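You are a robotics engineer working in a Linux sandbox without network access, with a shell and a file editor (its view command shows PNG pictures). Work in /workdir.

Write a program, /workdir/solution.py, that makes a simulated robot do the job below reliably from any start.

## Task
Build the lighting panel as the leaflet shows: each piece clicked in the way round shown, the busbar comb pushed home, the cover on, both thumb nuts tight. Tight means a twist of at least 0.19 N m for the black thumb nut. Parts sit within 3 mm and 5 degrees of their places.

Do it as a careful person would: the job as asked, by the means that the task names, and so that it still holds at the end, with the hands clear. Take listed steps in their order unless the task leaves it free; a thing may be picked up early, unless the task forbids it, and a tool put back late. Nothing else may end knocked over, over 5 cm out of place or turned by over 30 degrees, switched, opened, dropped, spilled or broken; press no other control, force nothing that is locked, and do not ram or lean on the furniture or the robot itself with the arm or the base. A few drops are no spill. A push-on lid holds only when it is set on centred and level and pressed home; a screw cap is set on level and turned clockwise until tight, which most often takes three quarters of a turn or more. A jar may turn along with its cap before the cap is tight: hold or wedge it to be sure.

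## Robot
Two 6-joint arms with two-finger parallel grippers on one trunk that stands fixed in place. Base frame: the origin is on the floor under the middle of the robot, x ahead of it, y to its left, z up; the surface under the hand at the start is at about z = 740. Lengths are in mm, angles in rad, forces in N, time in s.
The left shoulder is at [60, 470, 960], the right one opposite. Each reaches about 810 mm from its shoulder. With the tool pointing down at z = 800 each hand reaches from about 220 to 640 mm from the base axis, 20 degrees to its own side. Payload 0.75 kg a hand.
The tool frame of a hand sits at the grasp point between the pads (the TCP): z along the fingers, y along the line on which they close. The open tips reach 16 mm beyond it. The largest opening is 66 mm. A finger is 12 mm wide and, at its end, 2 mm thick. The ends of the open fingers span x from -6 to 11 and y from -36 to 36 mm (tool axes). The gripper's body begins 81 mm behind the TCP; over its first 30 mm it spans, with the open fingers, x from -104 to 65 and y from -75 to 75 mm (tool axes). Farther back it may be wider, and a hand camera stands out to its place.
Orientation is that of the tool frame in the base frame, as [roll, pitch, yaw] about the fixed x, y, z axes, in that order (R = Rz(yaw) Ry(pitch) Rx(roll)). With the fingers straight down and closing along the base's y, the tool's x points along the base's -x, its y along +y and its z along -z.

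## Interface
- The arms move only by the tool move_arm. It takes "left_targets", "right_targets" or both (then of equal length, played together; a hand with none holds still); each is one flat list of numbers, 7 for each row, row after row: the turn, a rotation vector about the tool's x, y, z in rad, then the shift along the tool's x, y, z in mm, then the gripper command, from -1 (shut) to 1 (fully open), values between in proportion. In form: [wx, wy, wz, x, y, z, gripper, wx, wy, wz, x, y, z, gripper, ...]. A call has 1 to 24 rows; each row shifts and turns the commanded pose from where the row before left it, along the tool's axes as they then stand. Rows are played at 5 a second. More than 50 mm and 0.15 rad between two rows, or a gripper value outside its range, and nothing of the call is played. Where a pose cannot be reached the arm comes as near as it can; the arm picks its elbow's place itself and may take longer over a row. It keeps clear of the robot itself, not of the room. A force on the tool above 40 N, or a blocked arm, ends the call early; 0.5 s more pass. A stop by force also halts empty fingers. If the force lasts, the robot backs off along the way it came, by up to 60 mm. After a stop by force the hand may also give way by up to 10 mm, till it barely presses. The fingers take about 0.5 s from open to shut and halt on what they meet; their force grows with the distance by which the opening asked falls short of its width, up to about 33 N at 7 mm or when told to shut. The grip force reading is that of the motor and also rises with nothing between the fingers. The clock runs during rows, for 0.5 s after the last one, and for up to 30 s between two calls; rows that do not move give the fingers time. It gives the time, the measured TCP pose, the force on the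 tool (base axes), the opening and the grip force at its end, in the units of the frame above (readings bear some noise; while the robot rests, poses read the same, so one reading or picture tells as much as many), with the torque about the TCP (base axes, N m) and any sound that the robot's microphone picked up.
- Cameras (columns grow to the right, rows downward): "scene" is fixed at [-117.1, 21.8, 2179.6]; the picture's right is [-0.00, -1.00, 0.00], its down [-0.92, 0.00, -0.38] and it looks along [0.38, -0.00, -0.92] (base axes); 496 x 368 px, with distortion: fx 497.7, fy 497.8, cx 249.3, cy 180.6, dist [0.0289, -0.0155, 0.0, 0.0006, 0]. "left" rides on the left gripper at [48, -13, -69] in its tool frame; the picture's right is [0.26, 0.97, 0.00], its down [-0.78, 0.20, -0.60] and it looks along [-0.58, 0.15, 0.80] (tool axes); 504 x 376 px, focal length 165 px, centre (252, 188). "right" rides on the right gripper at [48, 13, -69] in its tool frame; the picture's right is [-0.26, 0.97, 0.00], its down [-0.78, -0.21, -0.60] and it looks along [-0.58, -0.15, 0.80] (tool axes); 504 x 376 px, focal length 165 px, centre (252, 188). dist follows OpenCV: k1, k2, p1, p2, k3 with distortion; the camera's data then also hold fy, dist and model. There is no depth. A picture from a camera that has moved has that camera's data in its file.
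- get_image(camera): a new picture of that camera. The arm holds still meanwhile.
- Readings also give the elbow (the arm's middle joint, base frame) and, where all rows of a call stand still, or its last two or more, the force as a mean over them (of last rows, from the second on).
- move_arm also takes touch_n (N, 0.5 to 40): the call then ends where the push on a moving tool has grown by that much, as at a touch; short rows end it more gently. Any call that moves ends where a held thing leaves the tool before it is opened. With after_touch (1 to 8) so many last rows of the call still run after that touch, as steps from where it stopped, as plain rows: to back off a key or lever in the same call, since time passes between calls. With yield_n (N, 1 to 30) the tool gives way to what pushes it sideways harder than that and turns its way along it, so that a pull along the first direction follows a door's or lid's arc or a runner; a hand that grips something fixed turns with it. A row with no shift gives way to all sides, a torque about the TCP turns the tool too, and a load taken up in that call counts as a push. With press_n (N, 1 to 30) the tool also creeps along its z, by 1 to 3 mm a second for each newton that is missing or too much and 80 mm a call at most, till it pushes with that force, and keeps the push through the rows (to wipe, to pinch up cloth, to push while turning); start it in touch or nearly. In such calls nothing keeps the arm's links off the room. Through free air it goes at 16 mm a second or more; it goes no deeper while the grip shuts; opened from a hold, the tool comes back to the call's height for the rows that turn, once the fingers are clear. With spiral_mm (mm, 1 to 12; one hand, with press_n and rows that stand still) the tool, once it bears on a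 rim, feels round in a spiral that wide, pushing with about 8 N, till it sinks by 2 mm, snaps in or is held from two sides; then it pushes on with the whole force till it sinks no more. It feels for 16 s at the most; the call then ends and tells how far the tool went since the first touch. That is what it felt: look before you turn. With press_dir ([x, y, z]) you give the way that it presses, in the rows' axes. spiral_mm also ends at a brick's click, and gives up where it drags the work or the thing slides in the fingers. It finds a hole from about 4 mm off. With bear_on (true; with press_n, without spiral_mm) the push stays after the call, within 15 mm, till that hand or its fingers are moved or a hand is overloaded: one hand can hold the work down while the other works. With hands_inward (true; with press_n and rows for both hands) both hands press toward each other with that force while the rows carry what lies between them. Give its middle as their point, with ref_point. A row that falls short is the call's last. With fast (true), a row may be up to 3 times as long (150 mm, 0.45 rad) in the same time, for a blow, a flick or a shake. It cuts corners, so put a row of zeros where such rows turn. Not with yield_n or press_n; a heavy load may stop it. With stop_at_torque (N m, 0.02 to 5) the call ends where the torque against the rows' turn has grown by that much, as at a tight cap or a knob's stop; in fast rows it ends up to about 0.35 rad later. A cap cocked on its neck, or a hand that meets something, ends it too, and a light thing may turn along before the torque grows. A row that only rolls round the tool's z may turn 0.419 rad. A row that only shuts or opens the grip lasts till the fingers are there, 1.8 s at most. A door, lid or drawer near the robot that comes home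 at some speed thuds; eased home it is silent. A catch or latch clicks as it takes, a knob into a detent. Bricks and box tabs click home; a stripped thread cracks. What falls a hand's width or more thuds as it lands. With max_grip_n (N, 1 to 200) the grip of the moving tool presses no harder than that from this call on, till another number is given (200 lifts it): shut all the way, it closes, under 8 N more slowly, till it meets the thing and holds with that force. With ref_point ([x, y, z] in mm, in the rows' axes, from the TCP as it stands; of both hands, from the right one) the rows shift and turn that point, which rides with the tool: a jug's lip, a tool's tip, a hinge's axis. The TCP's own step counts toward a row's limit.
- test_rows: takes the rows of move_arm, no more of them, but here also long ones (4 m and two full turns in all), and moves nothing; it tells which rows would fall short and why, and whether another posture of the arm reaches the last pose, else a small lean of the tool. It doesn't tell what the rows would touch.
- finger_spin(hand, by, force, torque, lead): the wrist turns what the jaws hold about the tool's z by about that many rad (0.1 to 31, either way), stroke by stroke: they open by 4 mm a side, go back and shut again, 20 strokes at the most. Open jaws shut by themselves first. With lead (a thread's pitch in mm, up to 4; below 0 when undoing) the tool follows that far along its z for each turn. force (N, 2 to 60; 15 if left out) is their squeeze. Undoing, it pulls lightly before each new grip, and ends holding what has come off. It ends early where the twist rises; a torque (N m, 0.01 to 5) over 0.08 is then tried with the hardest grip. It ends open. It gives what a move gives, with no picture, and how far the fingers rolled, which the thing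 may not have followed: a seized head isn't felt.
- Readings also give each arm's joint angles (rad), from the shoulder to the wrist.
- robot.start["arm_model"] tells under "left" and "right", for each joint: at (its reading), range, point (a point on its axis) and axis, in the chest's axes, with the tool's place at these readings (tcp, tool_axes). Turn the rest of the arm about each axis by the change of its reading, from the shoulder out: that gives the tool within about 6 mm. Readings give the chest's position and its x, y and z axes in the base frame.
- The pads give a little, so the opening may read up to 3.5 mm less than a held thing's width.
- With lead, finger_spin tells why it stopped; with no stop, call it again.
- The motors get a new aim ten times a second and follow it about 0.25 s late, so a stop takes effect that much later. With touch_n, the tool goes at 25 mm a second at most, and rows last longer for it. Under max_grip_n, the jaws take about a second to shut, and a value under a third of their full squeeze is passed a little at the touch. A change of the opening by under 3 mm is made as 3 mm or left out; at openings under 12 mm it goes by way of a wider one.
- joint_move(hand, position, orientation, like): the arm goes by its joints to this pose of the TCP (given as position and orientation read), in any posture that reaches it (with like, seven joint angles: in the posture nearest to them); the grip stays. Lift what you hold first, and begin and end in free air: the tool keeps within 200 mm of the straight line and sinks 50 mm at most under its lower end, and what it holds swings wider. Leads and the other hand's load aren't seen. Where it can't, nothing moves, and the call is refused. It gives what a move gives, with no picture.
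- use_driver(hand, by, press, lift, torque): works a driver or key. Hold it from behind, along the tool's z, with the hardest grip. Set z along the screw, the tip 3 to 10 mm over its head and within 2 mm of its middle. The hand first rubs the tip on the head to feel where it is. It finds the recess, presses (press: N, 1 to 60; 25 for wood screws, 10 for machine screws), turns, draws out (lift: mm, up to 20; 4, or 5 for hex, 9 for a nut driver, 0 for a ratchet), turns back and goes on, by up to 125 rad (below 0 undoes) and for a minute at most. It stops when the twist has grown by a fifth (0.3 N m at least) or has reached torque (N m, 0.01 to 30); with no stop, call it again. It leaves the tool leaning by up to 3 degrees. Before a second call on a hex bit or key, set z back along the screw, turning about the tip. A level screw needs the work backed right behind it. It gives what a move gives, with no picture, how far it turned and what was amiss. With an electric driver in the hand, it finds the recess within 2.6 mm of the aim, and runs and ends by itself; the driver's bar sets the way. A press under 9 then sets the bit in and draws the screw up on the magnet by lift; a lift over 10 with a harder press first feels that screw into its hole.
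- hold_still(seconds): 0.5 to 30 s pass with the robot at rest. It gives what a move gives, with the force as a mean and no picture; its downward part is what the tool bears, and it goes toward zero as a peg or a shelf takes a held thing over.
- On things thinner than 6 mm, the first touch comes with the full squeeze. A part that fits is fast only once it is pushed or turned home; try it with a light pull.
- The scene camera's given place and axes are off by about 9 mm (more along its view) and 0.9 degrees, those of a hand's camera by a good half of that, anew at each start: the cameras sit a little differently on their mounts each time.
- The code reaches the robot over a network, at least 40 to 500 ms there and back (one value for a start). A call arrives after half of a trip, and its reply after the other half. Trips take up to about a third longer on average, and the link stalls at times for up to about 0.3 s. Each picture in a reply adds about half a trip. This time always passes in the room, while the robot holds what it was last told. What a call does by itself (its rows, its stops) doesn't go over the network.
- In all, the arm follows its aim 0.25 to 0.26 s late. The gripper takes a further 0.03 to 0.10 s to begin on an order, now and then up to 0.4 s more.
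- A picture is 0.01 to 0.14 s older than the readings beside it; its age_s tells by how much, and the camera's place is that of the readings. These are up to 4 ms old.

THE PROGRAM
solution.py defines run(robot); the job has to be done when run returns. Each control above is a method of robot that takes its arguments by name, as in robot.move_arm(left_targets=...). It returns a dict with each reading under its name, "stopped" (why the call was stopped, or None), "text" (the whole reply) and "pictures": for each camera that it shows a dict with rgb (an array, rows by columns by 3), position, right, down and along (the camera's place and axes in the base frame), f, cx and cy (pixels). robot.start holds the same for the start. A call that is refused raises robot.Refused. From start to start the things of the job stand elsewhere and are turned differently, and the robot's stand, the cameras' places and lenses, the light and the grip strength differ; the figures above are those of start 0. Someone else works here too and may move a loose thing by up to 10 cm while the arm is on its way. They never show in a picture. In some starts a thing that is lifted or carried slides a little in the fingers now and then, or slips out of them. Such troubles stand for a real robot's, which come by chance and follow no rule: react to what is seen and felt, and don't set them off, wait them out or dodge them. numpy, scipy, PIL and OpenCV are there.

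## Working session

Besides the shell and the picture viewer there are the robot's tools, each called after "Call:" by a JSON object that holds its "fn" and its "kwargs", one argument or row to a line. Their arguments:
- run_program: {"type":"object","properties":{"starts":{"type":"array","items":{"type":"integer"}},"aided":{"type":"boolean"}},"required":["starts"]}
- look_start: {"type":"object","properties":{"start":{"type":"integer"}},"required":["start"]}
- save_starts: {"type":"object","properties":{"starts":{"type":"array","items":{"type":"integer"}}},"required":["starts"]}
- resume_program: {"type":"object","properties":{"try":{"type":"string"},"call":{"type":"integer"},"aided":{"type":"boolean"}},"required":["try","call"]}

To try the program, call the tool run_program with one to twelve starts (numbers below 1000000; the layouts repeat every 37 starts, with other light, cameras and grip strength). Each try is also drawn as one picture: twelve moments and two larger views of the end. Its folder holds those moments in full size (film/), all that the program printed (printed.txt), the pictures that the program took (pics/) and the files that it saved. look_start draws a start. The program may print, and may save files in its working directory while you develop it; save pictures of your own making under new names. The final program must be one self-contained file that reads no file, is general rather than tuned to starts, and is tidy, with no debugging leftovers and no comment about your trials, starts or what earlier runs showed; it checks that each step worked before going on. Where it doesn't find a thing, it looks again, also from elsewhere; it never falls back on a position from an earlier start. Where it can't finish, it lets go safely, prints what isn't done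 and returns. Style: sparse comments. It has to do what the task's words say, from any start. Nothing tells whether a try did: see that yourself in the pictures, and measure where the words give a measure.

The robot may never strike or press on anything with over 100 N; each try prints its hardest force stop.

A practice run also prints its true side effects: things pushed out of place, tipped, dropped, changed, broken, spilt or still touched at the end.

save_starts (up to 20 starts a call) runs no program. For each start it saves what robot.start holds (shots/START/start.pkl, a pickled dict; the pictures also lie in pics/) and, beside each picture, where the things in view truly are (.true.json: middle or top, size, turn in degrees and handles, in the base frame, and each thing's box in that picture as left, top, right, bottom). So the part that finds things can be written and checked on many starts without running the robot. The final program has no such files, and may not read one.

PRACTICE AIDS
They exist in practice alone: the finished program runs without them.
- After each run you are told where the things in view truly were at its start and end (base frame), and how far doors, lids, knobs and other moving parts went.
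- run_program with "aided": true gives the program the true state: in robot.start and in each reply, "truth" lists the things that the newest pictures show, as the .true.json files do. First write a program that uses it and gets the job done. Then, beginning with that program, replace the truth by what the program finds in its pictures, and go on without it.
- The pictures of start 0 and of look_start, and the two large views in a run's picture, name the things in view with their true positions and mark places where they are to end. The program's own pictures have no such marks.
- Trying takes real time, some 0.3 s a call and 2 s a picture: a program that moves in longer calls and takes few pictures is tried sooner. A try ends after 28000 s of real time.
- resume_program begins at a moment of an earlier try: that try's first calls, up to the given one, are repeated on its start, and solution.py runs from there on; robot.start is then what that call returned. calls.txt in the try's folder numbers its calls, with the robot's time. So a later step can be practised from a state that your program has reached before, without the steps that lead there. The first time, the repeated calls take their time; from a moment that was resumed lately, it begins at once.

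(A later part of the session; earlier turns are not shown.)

```bash
cd /workdir && cat src/65_find.py src/70_bench.py
```

```text
# ---------------------------------------------------------------- finding things

COARSE = 2.6
LEAFLET = Shape([(-222, 222, -8, 6, 0, 316, WHITE)])
FAMILY = {kind: (kind,) for kind, _ in STEPS} | {
    kind: family for family in ((MAIN, TRIP, TIMER), (GREEN_BREAKER, YELLOW_BREAKER, BLUE_BREAKER)) for kind in family}
CLUES = [(WHITE, 45, 0.3, [COVER]), (WHITE, 9, 0.12, [TIMER, YELLOW_BREAKER, BLANK]), (BLACK, 7, 0.3, [STOP, NUT]),
         (BLUE, 8, 0.2, [NEUTRAL]), (GREEN, 8, 0.2, [EARTH]), (COPPER, 9, 0.012, [COMB])]


class Thing:
    """A loose part; votes hold the evidence for each of its variants, grain that of its best picture."""

    def __init__(self, kind, pose, merit=0.0):
        self.kind, self.pose, self.merit = kind, pose, merit
        self.votes, self.grain = np.zeros(len(variants(kind, pose))), np.inf

    @property
    def shape(self):
        return self.kind.shape

    @property
    def middle(self):
        return apply(self.pose, self.shape.centre)

    @property
    def margin(self):
        return np.inf if len(self.votes) < 2 else np.diff(np.sort(self.votes))[-1]

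    def vote(self, backdrop, pose):
        options = variants(self.kind, pose)
        self.votes += [backdrop.rate(kind.shape, pose)[0] for kind, pose in options]
        k = self.votes.argmax()
        self.kind, self.pose = options[k]
        if k % 2:
            self.votes = self.votes.reshape(-1, 2)[:, ::-1].ravel()


def likeness(seen, colour):
    """How well hues agree with colours, from 0 to 1."""
    want = hues(np.asarray(colour, np.float32))
    vivid = np.hypot(want[..., 1:2] - 0.15, 2 * want[..., 2:])
    return np.exp(-0.5 * (((seen - want) / (np.float32([0.5, 0.1, 0.05]) + np.float32([0, 0.25, 0.12]) * vivid)) ** 2).sum(-1))


def patch(view, shape, pose, count, rim=150):
    """Points over what a view shows of a shape: pixels, depths, colours and the area that each stands for."""
    box, depth = view.project(apply(pose, shape.corners))
    lo, hi = np.clip([box.min(0), box.max(0)], -rim, view.size - 1 + rim)
    pitch = max(1.0, np.sqrt(np.prod(hi - lo) / count))
    px = np.mgrid[lo[0] + pitch / 2:hi[0]:pitch, lo[1] + pitch / 2:hi[1]:pitch].reshape(2, -1).T
    depth, colour, owner = cast([(shape, pose)], view.pose[:3, 3], view.rays(px[:len(px) * (depth.max() > 0)]))
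    k = np.flatnonzero(owner == 0)
    return px[k], depth[k], colour[k], pitch * pitch


class Backdrop:
    """The depth of the known things in a view, and how well they and the bare bench explain each pixel."""

    def __init__(self, view, things):
        self.view, self.like = view, likeness(view.hue, WOOD)
        self.depth = np.full(self.like.shape, 1e4, np.float32)
        for shape, pose in things:
            self.add(shape, pose)

    def add(self, shape, pose, explains=True):
        px, depth, _, area = patch(self.view, shape, pose, 6000, 0)
        near = np.full(self.like.shape, 1e4, np.float32)
        near[tuple(np.rint(px[:, ::-1]).astype(int).T)] = depth
        near = cv2.erode(near, np.ones((int(np.sqrt(area) / 2) * 2 + 3,) * 2, np.uint8))
        self.like[(near < 1e4) & explains], self.depth = 1.0, np.minimum(self.depth, near)

    def gains(self, px, depth, colour):
        """How much better these colours explain the pixels, and which of the pixels are in view."""
        seen = self.view.free(px, 0) & (self.view.sample(px, self.depth) > depth - 8)
        return (likeness(self.view.sample(px, self.view.hue), colour) - self.view.sample(px, self.like)) * seen, seen

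    def rate(self, shape, pose, count=5000):
        """The gain from a shape at a pose, the area of it in view and its whole area, in pixels."""
        px, depth, colour, area = patch(self.view, shape, pose, count)
        gain, seen = self.gains(px, depth, colour)
        return float(gain.sum() * area), float(seen.sum() * area), len(px) * area

    def slide(self, shape, poses, radius, keep=2):
        """Slides each pose over the bench within radius; gives the best (gain, pose) pairs."""
        view, results = self.view, []
        grid = np.mgrid[-7:8, -7:8].reshape(2, -1).T * radius / 7
        grid = np.c_[grid, 0 * grid[:, 0]][np.linalg.norm(grid, axis=1) < 1.05 * radius]
        for pose in poses:
            px, depth, colour, area = patch(view, shape, pose, 220)
            pts = view.pose[:3, 3] + view.rays(px) * depth[:, None]
            score = self.gains(*view.project(pts + grid[:, None]), colour)[0].sum(1) * area
            results.append((float(score.max()), shifted(pose, grid[score.argmax()])))
        return sorted(results, key=lambda r: -r[0])[:keep]


def find_leaflet(sightings):
    """The leaflet's pose in the base's frame, by its print; sightings are (view, the base's pose in it)."""
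    x, z = np.mgrid[-204:205:12, 8:301:12].reshape(2, -1)
    ink = 0.35 * (np.abs((x + 70) % 134 - 67) < 46) * (np.abs((z - 8) % 88 - 44) < 27) * (z < 270)
    ink = ink * np.where((x < -70) & (z > 180), 3, 1) + 0.45 * (x < 24) * (z > 280)
    pts, best = np.c_[x, 0 * x, z], np.array([0.0, 250, 0])
    for reach, step in (((144, 80, 12), (16, 16, 4)), ((18, 24, 4), (6, 6, 2))):
        tries = best + np.array(list(itertools.product(*[range(-r, r + 1, s) for r, s in zip(reach, step)])))
        poses = np.array([frame(rot(Z * a * DEG) @ rot(X * -0.5), (x, y, 0)) for x, y, a in tries])
        score = 0
        for view, base in sightings:
            px, depth = view.project(spanned(base @ poses, pts))
            seen = view.free(px) & (depth > 0)
            count = seen.sum(1) + 1e-6
            a, b = (seen * (v - (seen * v).sum(1)[:, None] / count[:, None]) for v in (-view.sample(px, view.hue[..., 0]), ink))
            score = score + np.sqrt(count) * (a * b).sum(1) / np.sqrt((a * a).sum(1) * (b * b).sum(1) + 1)
        best = tries[score.argmax()]
    return poses[score.argmax()]


def settled(kind, pose):
    """The nearest pose in which a part rests on the bench, unless it lies on something else."""
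    k = np.abs(pose[2, :3]).argmax()
    up = pose[:3, k] * np.sign(pose[2, k])
    flat = kind.resting(rot(np.cross(up, Z)) @ pose[:3, :3], apply(pose, kind.shape.centre))
    return flat if pose[2, 3] - flat[2, 3] < 6 else pose


def discover(view, things, missing):
    """Yields the parts that a view shows besides the known things."""
    backdrop, things = Backdrop(view, things), list(things)
    places = np.moveaxis(np.mgrid[190:830:3.0, -740:740:3.0, TABLE + 15:TABLE + 16], 0, -1)[:, :, 0]
    px = view.project(places)[0]
    usable = view.free(px) & (view.grain(places) < COARSE)
    for colour, blur, least, kinds in CLUES:
        like, untried = likeness(view.hue, colour), usable.copy()
        failures = 0
        while failures < 2 + 2 * len(kinds) and any(map(missing, kinds)):
            clue = view.sample(px, np.maximum(like - backdrop.like, 0)) * usable
            clue = cv2.GaussianBlur(clue, (0, 0), blur / 3) * untried
            peak = np.unravel_index(clue.argmax(), clue.shape)
            if clue[peak] < least:
                break
            found = examine(backdrop, things, px[peak], kinds)
            untried &= np.linalg.norm(places - places[peak], axis=2) > (1.5 if found else 4) * blur
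            failures += not found
            if found:
                things.append((found.shape, found.pose))
                backdrop.add(*things[-1])
                yield found


def variants(kind, pose):
    """The parts that share a body with this one, each both ways round."""
    return [(other, pose @ turn) for other in FAMILY[kind] for turn in (np.eye(4), HALF_TURN)[:1 + (len(kind.turns) == 1)]]


def plausible(kind, fit, gain, seen, slack=1.0):
    return fit.share > kind.clarity * slack and gain > (0.1 if kind is COMB else 0.2) * seen * slack


def examine(backdrop, things, px, kinds):
    """The part that best explains a pixel and what lies round it, or None."""
    view, guesses, found = backdrop.view, [], []
    for kind in kinds:
        for R in kind.rests[:2]:
            middle = view.on_plane(px, apply(kind.resting(R, X), kind.shape.centre)[2])[0]
            turns = (0,) if kind is NUT else range(0, 360 if R is not FLAT[0] or kind in (COMB, COVER) else 180, 15)
            poses = [kind.resting(rot(Z * a * DEG) @ R, middle) for a in turns]
            guesses.append([(gain, kind, pose) for gain, pose in backdrop.slide(kind.shape, poses, 0.7 * kind.shape.radius + 5, 3)])
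    most = max(some[0][0] for some in guesses)
    for gain, kind, pose in sum(guesses, []):
        if gain > max(0, 0.6 * most):
            size = 0.06 * kind.shape.radius + 2
            kind, pose = max(variants(kind, pose), key=lambda v: backdrop.rate(v[0].shape, v[1], 600)[0])
            fit = Fit(view, kind.shape, pose, spread((size, size, 1), (0.3, 0.3, 7)), things)
            gain, seen, whole = backdrop.rate(kind.shape, fit.pose)
            LOG.append((kind, fit.pose, fit.share, fit.support, gain, seen, whole))
            if (plausible(kind, fit, gain, seen) and seen > (0.4 if kind is COVER else 0.65) * whole
                    and clearance(apply(fit.pose, kind.skin)[None], 0.0, things, 0)[0] > -4):
                found.append((gain * fit.share, Thing(kind, settled(kind, fit.pose), fit.share - kind.clarity)))
    return max(found, key=lambda f: f[0])[1] if found else None


LOG = []


# ---------------------------------------------------------------- what is on the bench

def clearance(pts, berth, things, floor=TABLE):
    """For each row of points, the least room left to the things and the bench, up to 20 mm."""
    room = np.minimum(pts[..., 2] - floor, 20 + berth)
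    lo, hi = pts.min((0, 1)) - 20, pts.max((0, 1)) + 20
    for shape, pose in things:
        box = apply(pose, shape.corners)
        if (box.min(0) < hi).all() and (box.max(0) > lo).all():
            local = (pts - pose[:3, 3]) @ pose[:3, :3]
            near = ((local > shape.bounds[0] - 15) & (local < shape.bounds[1] + 15)).all(-1)
            if near.any():
                room[near] = np.minimum(room[near], shape.distance(local[near]))
    return (room - berth).min(-1)


class Bench:
    """The arms, the cameras and all that is known of the things."""

    def __init__(self, robot):
        self.robot = robot
        self.arms = {hand: Arm(robot, hand, self.listen) for hand in HANDS}
        self.mounts = {hand: find_mount([(robot.start['pictures'][hand], arm.width)], usual_mount(arm.side))[0]
                       for hand, arm in self.arms.items()}
        self.survey = Survey(self.arms, self.mounts)
        self.gains, self.heard, self.floor, self.lost = {}, '', TABLE + 85, None
        self.panel, self.leaflet, self.lid, self.loose, self.fitted, self.used = BASE, None, None, [], [], []

    def listen(self, reply):
        self.heard += reply['text']
        for arm in self.arms.values():
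            arm.note(reply)
            if arm.load:
                arm.load.pose = arm.pose @ arm.hold

    def other(self, arm):
        return self.arms[HANDS[arm.side > 0]]

    def scenery(self, *skip):
        base = self.survey.base
        fixed = [] if self.leaflet is None else [(self.panel, base), (LEAFLET, base @ self.leaflet)]
        fixed += [] if self.lid is None else [(COVER.shape, base @ self.lid)]
        return fixed + [(t.shape, t.pose) for t in self.loose if t not in skip]

    def picture(self, arm, picture=None):
        hand = arm.hand
        view = View(picture or self.robot.get_image(camera=hand)['pictures'][hand], self.survey.camera(hand, arm.read), hand, arm.read)
        hide_fingers(view, self.mounts[hand], arm.width)
        self.other(arm).hide(view)
        if self.gains.get(hand) is None:
            self.gains[hand] = white_balance(view)
        if self.gains[hand] is not None:
            view.balance(self.gains[hand])
        return view

    def room(self, arm, M, width=None, skip=(), load=True):
        """Room that the hand, and what it holds, has at these poses."""
        things = self.scenery(arm.load, *skip) + [(PALM, self.other(arm).pose)]
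        room = clearance(spanned(M, hand_points(arm.width if width is None else width)), BERTH, things, self.floor)
        if arm.load and load:
            room = np.minimum(room, clearance(spanned(M @ arm.hold, arm.load.kind.skin), 0.0, things))
        return np.minimum(room, off_stand(M) + 10)

    def free_places(self, thing):
        """Spots with room for a thing, each with a cost for near neighbours."""
        grid = np.mgrid[250:661:15, -560:561:15].reshape(2, -1).T.astype(float)
        bench = cv2.convexHull(np.float32(self.used))
        room = np.array([cv2.pointPolygonTest(bench, p, True) for p in grid.tolist()])
        room = np.where(room > 0.6 * thing.shape.radius, 300.0, 0)
        for shape, pose in self.scenery(thing):
            hull = cv2.convexHull(apply(pose, shape.corners)[:, :2].astype(np.float32))
            room = np.minimum(room, [-cv2.pointPolygonTest(hull, p, True) for p in grid.tolist()])
        room -= thing.shape.radius
        places = []
        for k in np.argsort(np.linalg.norm(grid - [330, 0], axis=1) - 5 * np.minimum(room, 40)):
            if room[k] > 6 and len(places) < 18 and all(norm(grid[k] - p[:2]) > 65 for p, _ in places):
                places.append((np.r_[grid[k], TABLE], 0.8 * np.exp(-room[k] / 20)))
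        if COVER in self.fitted:
            places += [(apply(self.survey.base, (x, y, 54)), 1.0) for x, y in ((-95, -62), (95, -62), (-60, 60), (0, 60), (60, 60))]
        return places

    def travel(self, arm, goal):
        """Goes to these joint angles, by a higher way where that is needed."""
        arm.anchor()
        ends = arm.place(np.array([arm.q, goal]))
        least = self.room(arm, ends) - 1
        ways = []
        for rise in (0, 40, 80, 130, 200):
            way = [arm.q, arm.raised(arm.q, rise), arm.raised(goal, rise), goal]
            path = np.vstack([np.linspace(a, b, 2 + int(np.abs(b - a).max() / 0.04)) for a, b in itertools.pairwise(way)])
            M = arm.place(path)
            need = np.min([np.linalg.norm(M[:, :3, 3] - end[:3, 3], axis=1) * 0.1 + r for end, r in zip(ends, least)], axis=0)
            ways.append(((self.room(arm, M) - np.minimum(need, 12)).min(), way[1:]))
            if ways[-1][0] >= 0:
                break
        spare, way = max(ways, key=lambda w: w[0])
        if spare < -10:
            raise Trouble('no free way for the %s arm' % arm.hand)
        arm.follow(way)

    def park(self, *arms):
        for arm in arms or self.arms.values():
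            if arm.away:
                self.travel(arm, arm.home)

    def go_and_look(self, arm, target, distance, rank=0, side=np.zeros(3)):
        """Takes a picture of a place from a free pose near the one that the arm is in, if possible from that side."""
        M = viewpoints(self.mounts[arm.hand], target, distance, attitudes())
        M = M[arm.room(M) > 3]
        q = arm.solve(M)
        cost = np.abs(q - arm.q) @ [1, 1, 1, 0.4, 0.4, 0.3] + 6 * (1 + M[:, 2, 2]) + 8 * M[:, :3, 2] @ side
        free = (k for k in np.roll(np.argsort(cost), -7 * rank)[:90] if self.room(arm, M[k:k + 1])[0] > 12)
        for k in itertools.islice(free, 1):
            self.park(self.other(arm))
            self.travel(arm, q[k])
            return self.picture(arm)
        return None

    def calibrate(self):
        """Finds the base and the leaflet, and the errors of the joints' readings from views of the base."""
        views = [self.picture(arm, self.robot.start['pictures'][hand]) for hand, arm in self.arms.items()]
        seen = [(view, fit.pose) for view in views if (fit := self.sight_base(view, True))]
        scene = View(self.robot.start['pictures']['scene'], camera_pose(self.robot.start['pictures']['scene']))
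        scene.balance(white_balance(scene))
        for arm, y in itertools.product(self.arms.values(), (0, 150, -100)):
            view = None if seen else self.go_and_look(arm, np.array([400, y * arm.side, TABLE]), 360)
            seen += [(view, fit.pose)] if view and (fit := self.sight_base(view, True)) else []
        if not seen:
            raise Trouble('the base was not found')
        seen += [(scene, fit.pose)] if (fit := find_base(scene)) else []
        self.leaflet = find_leaflet(seen)
        for arm in self.arms.values():
            for k, (distance, rank) in enumerate(((330, 0), (300, 4), (240, 8), (260, 12), (220, 2))):
                view = self.go_and_look(arm, apply(self.survey.base, Z * 10), distance, rank)
                seen += [(view, fit.pose)] if view and (fit := self.sight_base(view, k < 2)) else []
        self.leaflet = find_leaflet(seen)
        views = [view for view, _ in seen if view.hand]
        for view in views:
            view.pose = self.survey.camera(view.hand, view.angles)
        return views

    def sight_base(self, view, afresh=False):
        """Fits the base in a view and refines the survey by it."""
        fits = [find_base(view)] if afresh else []
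        if self.survey.sightings:
            fits.append(Fit(view, self.panel, self.survey.base, self.survey.doubt(view), self.scenery()[1:]))
        fit = max((f for f in fits if f and f.share > 0.33), key=lambda f: f.support, default=None)
        if fit:
            self.survey.add(view, fit)
        return fit

    def short(self, kind):
        """How many parts with the body of this kind are not accounted for."""
        kinds = self.fitted + [thing.kind for thing in self.loose]
        return sum(k in FAMILY[kind] for k, _ in STEPS) - sum(k in FAMILY[kind] for k in kinds)

    def wanted(self, kind):
        """Whether to look for such a part; one too many is allowed, as a known one may have been moved."""
        return self.short(kind) > -any(t.kind in FAMILY[kind] and kind is not COVER for t in self.loose)

    def observe(self, view):
        """Brings what is known of the loose things up to date with a view."""
        backdrop = Backdrop(view, self.scenery(*self.loose))
        for thing in self.loose:
            backdrop.add(thing.shape, thing.pose, False)
        held = [arm.load for arm in self.arms.values()]
        for thing in [t for t in self.loose if t not in held and view.grain(t.middle) < COARSE]:
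            self.check(thing, backdrop)
        if any(self.short(kind) > 0 for kind in FAMILY):
            for thing in discover(view, self.scenery(), self.wanted):
                self.loose.append(thing)
                thing.grain = view.grain(thing.middle)
                thing.vote(backdrop, thing.pose)
        return backdrop

    def check(self, thing, backdrop):
        view, others = backdrop.view, self.scenery(thing)
        grain = view.grain(thing.middle)
        _, seen, whole = backdrop.rate(thing.shape, thing.pose, 600)
        if seen <= (0.3 if thing.kind is COVER else 0.6) * whole:
            return
        rivals = [kinds for *_, kinds in CLUES if len(kinds) > 1 and set(kinds) & set(FAMILY[thing.kind])]
        if rivals and grain < 0.65 * thing.grain:
            found = examine(backdrop, others, view.project(thing.middle)[0], rivals[0])
            if found and norm(found.middle - thing.middle) < 30:
                thing.votes = thing.votes * 0 if found.kind in FAMILY[thing.kind] else found.votes
                thing.kind, thing.pose = found.kind, found.pose
        fit = Fit(view, thing.shape, thing.pose, spread((3.5, 3.5, 1.2), (0.4, 0.4, 3)), others)
        if not plausible(thing.kind, fit, *backdrop.rate(thing.shape, fit.pose)[:2], 0.7):
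            self.forget(thing)
        elif grain < 1.3 * thing.grain:
            thing.vote(backdrop, settled(thing.kind, fit.pose))
            thing.grain, thing.merit = min(grain, thing.grain), fit.share - thing.kind.clarity

    def forget(self, thing):
        say('   forget', thing.kind.name, thing.middle)
        self.loose.remove(thing)
        self.lost = thing.middle

    def look(self, target, distance, rank=0, side=np.zeros(3)):
        """Observes a place with the nearer hand that can."""
        for arm in sorted(self.arms.values(), key=lambda a: norm(a.root - target) + 150 * bool(a.load) - 60 * a.away):
            view = self.go_and_look(arm, target, distance, rank, side)
            if view:
                return self.observe(view)
        return None

    def search(self, views=(), near=None):
        """Looks the bench over, nearest to a place first, until every part is accounted for."""
        spots = np.mgrid[230:791:35, -700:701:35, TABLE + 10:TABLE + 11].reshape(3, -1).T
        local = apply(inv(self.survey.base @ self.leaflet), spots)
        spots = spots[(np.hypot(spots[:, 0] - 60, np.abs(spots[:, 1]) - 470) < 760) & ((np.abs(local[:, 0]) > 220) | (local[:, 1] < -20))]
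        apart = np.exp(-((spots[:, None] - spots) ** 2).sum(2) / 2 / 110 ** 2)
        weight = np.exp(-np.linalg.norm(spots - (self.survey.base[:3, 3] if near is None else near), axis=1) / (600 if near is None else 90))
        grain = np.full(len(spots), np.inf)
        backdrops = [self.observe(view) for view in views]
        for distance, limit, rank in ((250, 2.1, 0), (190, 1.4, 3)):
            for _ in range(16):
                for backdrop in filter(None, backdrops):
                    px, depth = backdrop.view.project(spots)
                    open_view = backdrop.view.free(px, 20) & (backdrop.view.sample(px, backdrop.depth) > depth - 60)
                    grain = np.where(open_view, np.minimum(grain, backdrop.view.grain(spots)), grain)
                if all(self.short(kind) <= 0 for kind in FAMILY):
                    return
                if (grain < limit).all():
                    break
                k = (apart @ (weight * (grain >= limit)) * (grain >= limit)).argmax()
                backdrops, grain[apart[k] > 0.85] = [self.look(spots[k], distance, rank)], 0

    def take_stock(self):
        """Finds the base and all the parts."""
        self.search(self.calibrate())
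        self.open_up()

    def open_up(self):
        self.floor = TABLE
        self.used = np.vstack([apply(pose, shape.corners)[:, :2] for shape, pose in self.scenery() if shape is not LEAFLET]).tolist()
```

```bash
cd /workdir && cat src/80_plan.py src/90_job.py
```

```text
# ---------------------------------------------------------------- planning

BALLS = np.array([(3, 2, 11, 6), (2.5, 4, 1, 8), (2, 8, -11, 12), (0, 13, -27, 17), (0, 18, -48, 23), (0, 18, -68, 23)])
PALM_BALLS = np.array([(0, y, -92, 27) for y in (-55, -20, 20, 55)]
                      + [(42, 0, -85, 33), (-40, 0, -122, 34), (-80, 0, -117, 34), (0, 0, -140, 42), (0, 0, -190, 42)])
REGRASP, HANDOVER, ASKEW = 3.0, 3.5, 8.0


class Grasps:
    """The ways to hold a kind of part: tool poses in its frame, with their widths, openings and costs."""

    def __init__(self, kind, arms):
        rows = []
        for middle, axis, half, penalty in kind.faces:
            y, (u, v) = np.eye(3)[axis], np.delete(np.eye(3), axis, 0)
            width = 2.0 * half[axis]
            for a in np.arange(0, 360, 15 if penalty else 5 if kind is NUT else 10) * DEG:
                z = np.cos(a) * u + np.sin(a) * v
                inside = np.array(half) - 1.8 - 5 * np.abs(np.cross(y, z))
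                deepest = min(13.0, *(inside / np.abs(z + 1e-9))[np.abs(z) > 0.3])
                for flip in BOTH:
                    R = np.c_[np.cross(flip * y, z), flip * y, z]
                    depths = np.arange(deepest, min(deepest, 0) - 0.1, -1.0)
                    G = np.array([frame(R, middle + d * z - R @ (TIP * [kind is not NUT, 1, 1])) for d in depths])
                    pts = spanned(G, hand_points(width + 4))
                    good = np.flatnonzero(clearance(pts, BERTH * 0.6, [(kind.shape, np.eye(4))], -1e3) > 1.2)
                    rows += [(G[k], width, min(66.0, width + 14), penalty + 0.06 * max(0, 9 - depths[k])) for k in good[:5:4]]
        self.kind = kind
        self.pose, self.width, self.opening, self.cost = (np.array(column) for column in zip(*rows))
        self.hand = np.array([apply(G, hand_points(w)) for G, w in zip(self.pose, self.opening)])
        self.askew = np.zeros(len(rows))
        self.passing, self.pitches = self.handovers(*arms)

    def including(self, G):
        """A copy with the present grasp as a last one, which costs more the further it is from a proper one."""
        away = np.linalg.norm(self.pose[:, :3, 3] - G[:3, 3], axis=1) + 35 * np.linalg.norm(self.pose[:, :3, :3] - G[:3, :3], axis=(1, 2))
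        more, k = copy.copy(self), np.r_[np.arange(len(away)), away.argmin()]
        for name in ('pose', 'width', 'opening', 'cost', 'hand', 'askew'):
            setattr(more, name, getattr(self, name)[k])
        more.passing, more.pitches = self.passing[k][:, k], self.pitches[k][:, k]
        more.askew[-1] = ASKEW * (away.min() > 12 or G[:3, 1] @ more.pose[-1, :3, 1] < np.cos(7 * DEG))
        more.pose[-1], more.hand[-1], more.cost[-1] = G, apply(G, hand_points(more.opening[-1])), np.inf
        return more

    def meeting(self, left, right, pitch):
        """Poses in the air in which the two hands can hold the part by these grasps."""
        a, b = self.pose[left], self.pose[right]
        across = b[:, :3, 2] - a[:, :3, 2]
        across /= np.linalg.norm(across, axis=1)[:, None]
        ahead = a[:, :3, 2] + b[:, :3, 2] + 1e-3 * a[:, :3, 0]
        ahead -= across * (ahead * across).sum(1)[:, None]
        ahead /= np.linalg.norm(ahead, axis=1)[:, None]
        M = np.tile(np.eye(4), (len(a), 1, 1))
        M[:, :3, :3] = rot(Y * pitch) @ np.stack([ahead, across, np.cross(ahead, across)], axis=1)
        M[:, :3, 3] = np.array([380.0, 0, 950]) - M[:, :3, :3] @ self.kind.shape.centre
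        return M

    def handovers(self, left_arm, right_arm):
        """Cost and pitch of a handover for each left and right grasp."""
        n = len(self.pose)
        fingers = [np.array([np.c_[on_finger(BALLS[:, :3], w, s), BALLS[:, 3]] for w in self.opening]) for s in BOTH]
        balls = np.concatenate([*fingers, np.tile(PALM_BALLS, (n, 1, 1))], axis=1)
        centres, radii = spanned(self.pose, balls[..., :3]).astype(np.float32), balls[0, :, 3]
        cost, pitches = np.full((n, n), np.inf), np.zeros((n, n))
        for i in range(n * (self.kind not in (COMB, COVER, NUT))):
            j = np.flatnonzero(self.pose[:, :3, 2] @ self.pose[i, :3, 2] < 0.3)
            squares = (centres[j] ** 2).sum(2)[..., None] + (centres[i] ** 2).sum(1) - 2 * centres[j] @ centres[i].T
            room = (np.sqrt(np.maximum(squares, 0)) - radii[:, None] - radii).min((1, 2))
            cost[i, j] = np.where(room > 6, np.exp(-room / 15) * 1.5, np.inf)
        left, right = np.nonzero(np.isfinite(cost))
        options = np.array([0.6, 1.1, 1.55])
        ease = np.array([effort(left_arm, M @ self.pose[left], 0.1, spare=12) + effort(right_arm, M @ self.pose[right], 0.1, spare=12)
                         for M in (self.meeting(left, right, pitch) for pitch in options)])
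        cost[left, right] += ease.min(0)
        pitches[left, right] = options[ease.argmin(0)]
        return cost, pitches


def effort(arm, M, lean=0.6, rise=25, spare=2.0):
    """Cost of working at these tool poses; infinite where the arm cannot get there and away."""
    behind, above = M.copy(), M.copy()
    behind[..., :3, 3] -= 45 * M[..., :3, 2]
    above[..., 2, 3] += rise
    room = arm.room(M)
    fine = (room > spare) & (arm.room(behind) > spare - 4) & (arm.room(above) > spare - 3)
    tilt = np.arccos(np.clip(-M[..., 2, 2], -1, 1))
    return np.where(fine, lean * (tilt / (45 * DEG)) ** 2 + (0.6 + 2 * lean * lean) * np.exp(-np.maximum(room, 0) / 14), np.inf)


def can_press(arm, M):
    """Whether the shoulder has the travel left that a firm push needs."""
    return (arm.solve(M) - arm.offset)[..., 1] < HIGH[1] - 0.06


class Plan:
    """The cheapest chain of picks, set-downs and handovers that brings a part to its seat; move is the first of them."""

    def __init__(self, bench, thing, grasps, seat, failures=()):
        self.bench, self.thing, self.arms, self.things = bench, thing, list(bench.arms.values()), bench.scenery(thing)
        self.holder = next((a for a, arm in enumerate(self.arms) if arm.load is thing), None)
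        g = self.grasps = grasps if self.holder is None else grasps.including(inv(self.arms[self.holder].hold))
        self.slack = np.isinf(g.cost) * 2.5
        self.seats = [seat @ turn for turn in thing.kind.turns[::12 if thing.kind is NUT else 1]]
        seated = np.array([[self.seating(arm, seat) for seat in self.seats] for arm in self.arms])
        self.seat_of, self.seated = seated.argmin(1), seated.min(1) + g.askew
        self.shunned = {what: np.zeros_like(self.seated) for what in ('take', 'set', 'pass', 'fit')}
        for what, arm, G in failures:
            self.shunned[what][self.arms.index(arm)] += 3.0 * (np.linalg.norm(g.pose[:, :3, :3] - G[:3, :3], axis=(1, 2)) < 0.3)
        self.seated += self.shunned['fit']
        self.spots, self.staged, self.checked = [], np.zeros((0, *self.seated.shape)), set()
        self.first, self.starts = np.full(self.seated.shape, np.inf), np.zeros((*self.seated.shape, 4, 4))
        if self.holder is not None:
            self.first[self.holder, -1] = 0
        else:
            for turn in thing.kind.turns[:12 if thing.kind is NUT else 1]:
                self.offer(np.tile(thing.pose @ turn, (len(g.pose), 1, 1)), g.cost, g.hand)
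            if self.first.min() > 2.5 and thing.kind is not NUT:
                self.offer_askew()
        if (self.first + self.seated).min() >= REGRASP + 1 + self.first.min() + self.seated.min() < np.inf:
            self.stage()
        while self.solve():
            pass

    def tight(self, cost, M, pts, more=()):
        """Adds a cost for little room round the hand, where there is a cost."""
        k = np.flatnonzero(np.isfinite(cost))
        if len(k):
            pts = pts(k)
            room = np.minimum(*[clearance(pts - d * M[k, None, :3, 2], BERTH, [*self.things, *more]) for d in (0, 22)])
            cost[k] += np.where(room + self.slack[k] > 0.9, np.exp(-np.maximum(room, 0) / 3), np.inf)
        return cost

    def seating(self, arm, seat):
        g, kind = self.grasps, self.thing.kind
        M = seat @ g.pose
        cost = effort(arm, M, 1.2, kind.rise, 4 - 1.5 * self.slack)
        lean = np.arccos(np.clip(-g.pose[:, 2, 2], -1, 1))
        cost[(lean > kind.lean + 2 * DEG * self.slack) | (np.abs(g.pose[:, 1, 1]) < 0.9) | ~can_press(arm, M)] = np.inf
        if kind is NUT:
            cost += (lean / (5 * DEG)) ** 2 + np.where(np.abs(arm.solve(M)[:, 5]) < 2.1, 0, np.inf)
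        return self.tight(cost, M, lambda k: spanned(M[k], np.array([hand_points(w + 5) for w in g.width[k]])))

    def offer(self, poses, cost, hands, more=()):
        """Notes where it is cheaper to take the part as if it lay at these poses, one for each grasp."""
        M = poses @ self.grasps.pose
        for a, arm in enumerate(self.arms):
            total = self.tight(effort(arm, M) + cost + self.shunned['take'][a], M, lambda k: spanned(poses[k], hands[k]), more)
            better = total < self.first[a]
            self.first[a, better], self.starts[a, better] = total[better], poses[better]

    def offer_askew(self):
        """Grasps that are turned or tipped against the part, for one that lies too far off for a square one."""
        g, pose = self.grasps, self.thing.pose
        M = pose @ g.pose
        level = (np.abs(M[:, 2, 1]) < 0.1) & (M[:, 2, 2] < -0.55)
        top = apply(pose, self.thing.shape.corners)[:, 2].max()
        hands = np.array([apply(G, hand_points(min(66, w + 10))) for G, w in zip(g.pose, g.opening)])
        for turn, tip in itertools.product((0, -12, 12, -24, 24), (0, -8, 8, -15, 15)):
            poses, cost = np.tile(pose, (len(M), 1, 1)), np.full(len(M), np.inf)
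            for k in np.flatnonzero(level):
                R = rot(Z * turn * DEG) @ rot(np.cross(Z, M[k, :3, 1]) * tip * DEG)
                poses[k] = twisted(pose, np.r_[0, 0, 0, rotvec(R)], apply(M[k], TIP))
                poses[k, 2, 3] += max(0, TABLE + 2.5 - apply(poses[k], hands[k])[:, 2].min())
                bite = top - apply(poses[k] @ g.pose[k], TIP)[2] - g.width[k] / 2 * np.sin(abs(tip) * DEG)
                cost[k] = g.cost[k] + 2 + (turn / 20) ** 2 + (tip / 10) ** 2 + 3 * np.exp(-bite / 5) if bite > 3.5 else np.inf
            self.offer(poses, cost, hands, [(self.thing.shape, pose)])

    def stage(self):
        """Poses at free places, with the cost of each grasp there; neighbours are checked when one is chosen."""
        g, kind = self.grasps, self.thing.kind
        spots, costs = [], []
        places = self.bench.free_places(self.thing)
        for R in kind.rests:
            low = (apply(kind.resting(R, np.zeros(2)), g.hand)[..., 2] - TABLE - BERTH).min(1) + self.slack
            k = np.flatnonzero(low > 1.2)
            M = np.array([kind.resting(rot(Z * a * DEG) @ R, p, p[2]) for p, _ in places for a in range(0, 360, 30)]).reshape(-1, 4, 4)
            cost = np.full((len(M), 2, len(g.pose)), np.inf)
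            for a, arm in enumerate(self.arms):
                cost[:, a, k] = (effort(arm, M[:, None] @ g.pose[k], spare=8 - 2 * self.slack[k]) + np.exp(-low[k] / 3)
                                 + np.repeat([c for _, c in places], 12)[:, None])
            spots.append(M)
            costs.append(cost)
        self.spots, self.staged = np.concatenate(spots), np.concatenate(costs)

    def solve(self):
        """Finds the cheapest chain; true if it uses a place that had yet to be checked, so that it must be found anew."""
        g = self.grasps
        passing = np.array([g.passing, g.passing.T]) + g.askew[:, None] + self.shunned['pass'][::-1, None]
        levels = [(self.seated, None, None, None)]
        for _ in range(4):
            value = levels[-1][0]
            down = self.staged + (self.staged + value + g.cost).min((1, 2))[:, None, None]
            over = passing + (value + g.cost)[::-1, None]
            options = np.array([value, down.min(0, initial=np.inf) + REGRASP + self.shunned['set'], over.min(2) + HANDOVER])
            levels.append((options.min(0), options.argmin(0), down, over))
        total = self.first + levels[-1][0]
        self.cost, self.moves, used = total.min(), [], set()
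        if self.cost == np.inf:
            return False
        a, k = np.unravel_index(total.argmin(), total.shape)
        if self.holder is None:
            self.moves.append(('take', self.arms[a], k, self.starts[a, k]))
        for (value, *_), (_, choice, down, over) in reversed(list(itertools.pairwise(levels))):
            if choice[a, k] == 1:
                s = down[:, a, k].argmin()
                self.moves.append(('set', self.arms[a], k, self.spots[s]))
                used.add((s, a))
                a, k = np.unravel_index((self.staged[s] + value + g.cost).argmin(), value.shape)
                self.moves.append(('take', self.arms[a], k, self.spots[s]))
                used.add((s, a))
            elif choice[a, k] == 2:
                other = over[a, k].argmin()
                left, right = (other, k) if a else (k, other)
                a, k = 1 - a, other
                self.moves.append(('pass', self.arms[a], k, g.meeting([left], [right], g.pitches[left, right])[0]))
        self.moves.append(('fit', self.arms[a], k, self.seats[self.seat_of[a, k]]))
        used -= self.checked
        for s, a in used:
            self.tight(self.staged[s, a], self.spots[s] @ g.pose, lambda k: apply(self.spots[s], g.hand[k]))
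        self.checked |= used
        return bool(used)


# ---------------------------------------------------------------- handling

ON_BENCH = spread((4, 4, 1.2), (0.4, 0.4, 3))
IN_HAND = spread((1.5, 0.7, 1.5), (1, 3, 1.5)), spread((5, 1, 5), (2, 10, 4))
UPRIGHT = spread((1.5, 0.3, 1.0), 0.3), spread((4, 0.3, 3), (0.3, 2, 0.3))
SKEWED = spread((5, 3, 5), (6, 8, 8))
SHOW = []


def say(*words):
    print(*[np.round(w, 1) if isinstance(w, np.ndarray) else round(float(w), 2) if isinstance(w, (float, np.floating)) else w for w in words])


def six(t):
    return np.r_[t[:3], t[3:] / DEG]


class Hands:
    """Picking up, handing over and setting down. A grasp is (tool pose in the part's frame, width, opening)."""

    def __init__(self, bench):
        self.bench = bench

    def close_in(self, arm, thing, grasp, pose, slack=3):
        """Moves in from behind a grasp and shuts the fingers on the part."""
        G, width, opening = grasp
        M = pose @ G
        arm.grip = opening / 33 - 1
        arm.line(back(M, 17))
        arm.settle(back(M, 15), TIP, 3.0, 2)
        arm.settle(M, TIP, 1.3, 3)
        err = six(gap(M, arm.pose, TIP))
        hold = inv(arm.pose) @ pose
        hold[1, 3] -= apply(hold, G[:3, 3])[1]
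        arm.jaws(0, rest=1)
        say('   in', err, 'width', arm.width, width)
        if not -4.5 < arm.width - width < slack:
            arm.jaws(opening, rest=1)
            arm.line(back(M, 45))
            raise Trouble('the fingers missed the %s' % thing.kind.name)
        arm.load, arm.hold, arm.taken, arm.span = thing, hold, hold, arm.width

    def take(self, arm, thing, grasp, pose):
        """Picks a part up as if it lay at this pose."""
        bench, kind, (G, width, opening) = self.bench, thing.kind, grasp
        if kind is NUT:
            thing.pose = pose
        before, skew = thing.pose, inv(thing.pose) @ pose
        askew = not np.allclose(skew, np.eye(4), atol=1e-3)
        bench.park(bench.other(arm))
        arm.grip = 1.0
        M = back(pose @ G, 45)
        bench.travel(arm, arm.raised(arm.solve(M), max(0.0, TABLE + 75 - M[2, 3])))
        view = bench.picture(arm)
        bench.observe(view)
        if thing not in bench.loose or thing.kind is not kind or norm(gap(before, thing.pose)[3:]) > 0.3:
            raise Changed('the %s is not as it was' % kind.name)
        fit = Fit(view, thing.shape, thing.pose, ON_BENCH, bench.scenery(thing))
        gain, seen, whole = Backdrop(view, bench.scenery(thing)).rate(thing.shape, fit.pose)
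        say('   look', fit.share, gain / max(seen, 1), seen / max(whole, 1), six(gap(before, fit.pose)), thing.margin)
        SHOW.append((view, [(thing.shape, fit.pose)]))
        if not plausible(kind, fit, gain, seen, 0.7):
            bench.forget(thing)
            raise Changed('the %s is not where it was' % kind.name)
        self.close_in(arm, thing, (G, width, min(66, opening + 10 * askew)), fit.pose @ skew, 9 if askew else 3)
        arm.line(shifted(arm.pose, Z * 28))
        self.inspect(arm, [(hold, SKEWED) for hold in (arm.hold, arm.hold @ inv(skew)) if askew])

    def inspect(self, arm, guesses=()):
        """Measures how the part sits in the fingers, and gives the view."""
        bench, thing, tool = self.bench, arm.load, arm.pose
        view, kind = bench.picture(arm), thing.kind
        A = carry(tool[:3, 3], thing.middle) @ np.kron(np.eye(2), tool[:3, :3])
        fits = [Fit(view, thing.shape, tool @ hold, A @ cov @ A.T, bench.scenery(thing))
                for hold, cov in [*zip((arm.taken, arm.hold), UPRIGHT if kind is NUT else IN_HAND), *guesses]]
        fit = max(fits, key=lambda f: f.share + 0.04 * (f is fits[0] and not guesses))
        thing.vote(Backdrop(view, []), fit.pose)
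        say('   held', *[f.share for f in fits], six(gap(tool @ arm.hold, fit.pose, thing.shape.centre)), arm.width, thing.margin)
        SHOW.append((view, [(thing.shape, fit.pose)]))
        arm.hold, mistaken = inv(tool) @ thing.pose, thing.kind is not kind or not np.allclose(thing.pose, fit.pose)
        if mistaken or fit is not fits[0]:
            arm.taken = arm.hold
        if mistaken:
            raise Changed('the %s was mistaken' % kind.name)
        return view

    def carry(self, arm, pose):
        M = pose @ inv(arm.hold)
        if arm.room(M) < -2:
            raise Trouble('the %s cannot be carried there' % arm.load.kind.name)
        self.bench.travel(arm, arm.solve(M))
        return self.inspect(arm)

    def release(self, arm, extra=14):
        arm.relax()
        arm.load = None
        arm.jaws(arm.width + extra, rest=1)
        arm.line(back(arm.pose, 42))

    def lay(self, arm, thing, grasp, pose):
        bench = self.bench
        bench.park(bench.other(arm))
        bench.observe(self.carry(arm, shifted(pose, Z * 25)))
        M, middle = pose @ inv(arm.hold), apply(arm.hold, thing.shape.centre)
        if bench.room(arm, M[None], load=False)[0] < -2.5 or clearance(apply(pose, thing.kind.skin)[None], 0.0, bench.scenery(thing), 0)[0] < -0.5:
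            raise Changed('no room to set the %s down' % thing.kind.name)
        arm.line(shifted(M, Z * 5))
        for depth in (1, 3, 5):
            goal = apply(shifted(M, -Z * depth), middle)
            arm.nudge(np.r_[apply(arm.pose, middle)[:2], goal[2]], middle)
            if apply(arm.pose, middle)[2] > goal[2] + 1.5:
                break
        say('   down', depth, six(gap(M, arm.pose, middle)), arm.force)
        self.release(arm)
        thing.pose = settled(thing.kind, thing.pose)

    def receive(self, arm, thing, grasp, pose):
        bench, giver = self.bench, self.bench.other(arm)
        bench.park(arm)
        self.carry(giver, pose)
        arm.grip = grasp[2] / 33 - 1
        bench.travel(arm, arm.solve(back(thing.pose @ grasp[0], 45)))
        self.close_in(arm, thing, grasp, thing.pose)
        self.release(giver)
        bench.park(giver)
        self.inspect(arm)

    def press(self, spot, way, attitudes, width, forces, travel=0.0):
        """Pushes with the fingertips from a spot of the panel on, ever harder, until something snaps."""
        bench, base = self.bench, self.bench.survey.base
        M = base @ np.array([frame(R, spot - R @ TIP) for R in attitudes])
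        way, options = base[:3, :3] @ way, []
        for arm in bench.arms.values():
            cost = effort(arm, M, 0.8)
            for k in np.flatnonzero(np.isfinite(cost) & can_press(arm, M)):
                room = bench.room(arm, np.array([shifted(M[k], -4 * way), back(shifted(M[k], -4 * way), 25)]), width).min()
                options += [(cost[k] + 2 * np.exp(-room / 2), arm, M[k])] * int(room > -1)
        if not options:
            raise Trouble('found no way to press')
        _, arm, M = min(options, key=lambda option: option[0])
        bench.park(bench.other(arm))
        arm.grip = width / 33 - 1
        bench.travel(arm, arm.solve(back(shifted(M, -5 * way), 30)))
        view = bench.picture(arm)
        fit = Fit(view, bench.panel, base, bench.survey.doubt(view), bench.scenery()[1:])
        SHOW.append((view, [(bench.panel, fit.pose)]))
        M = fit.pose @ inv(base) @ M
        arm.line(shifted(M, -5 * way))
        arm.settle(shifted(M, -4 * way), TIP, 1.2, 4)
        say('   press', arm.hand, fit.share, six(fit.twist), six(gap(M, arm.pose, TIP)))
        if travel:
            M = shifted(M, way * travel)
            arm.line(M, 0.25)
            arm.settle(M, TIP, 2.0, 2)
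        bench.heard = ''
        for force in forces:
            if 'snap' not in bench.heard:
                arm.bear(M, TIP, [unit(way - 0.3 * Z) * force * k for k in (0.6, 1)])
                say('   pushed', force, gap(M, arm.pose, TIP)[:3] @ base[:3, :3], arm.force @ base[:3, :3])
        arm.relax()
        arm.line(shifted(arm.pose, -5 * way))
        arm.line(back(arm.pose, 35))
        return arm
```

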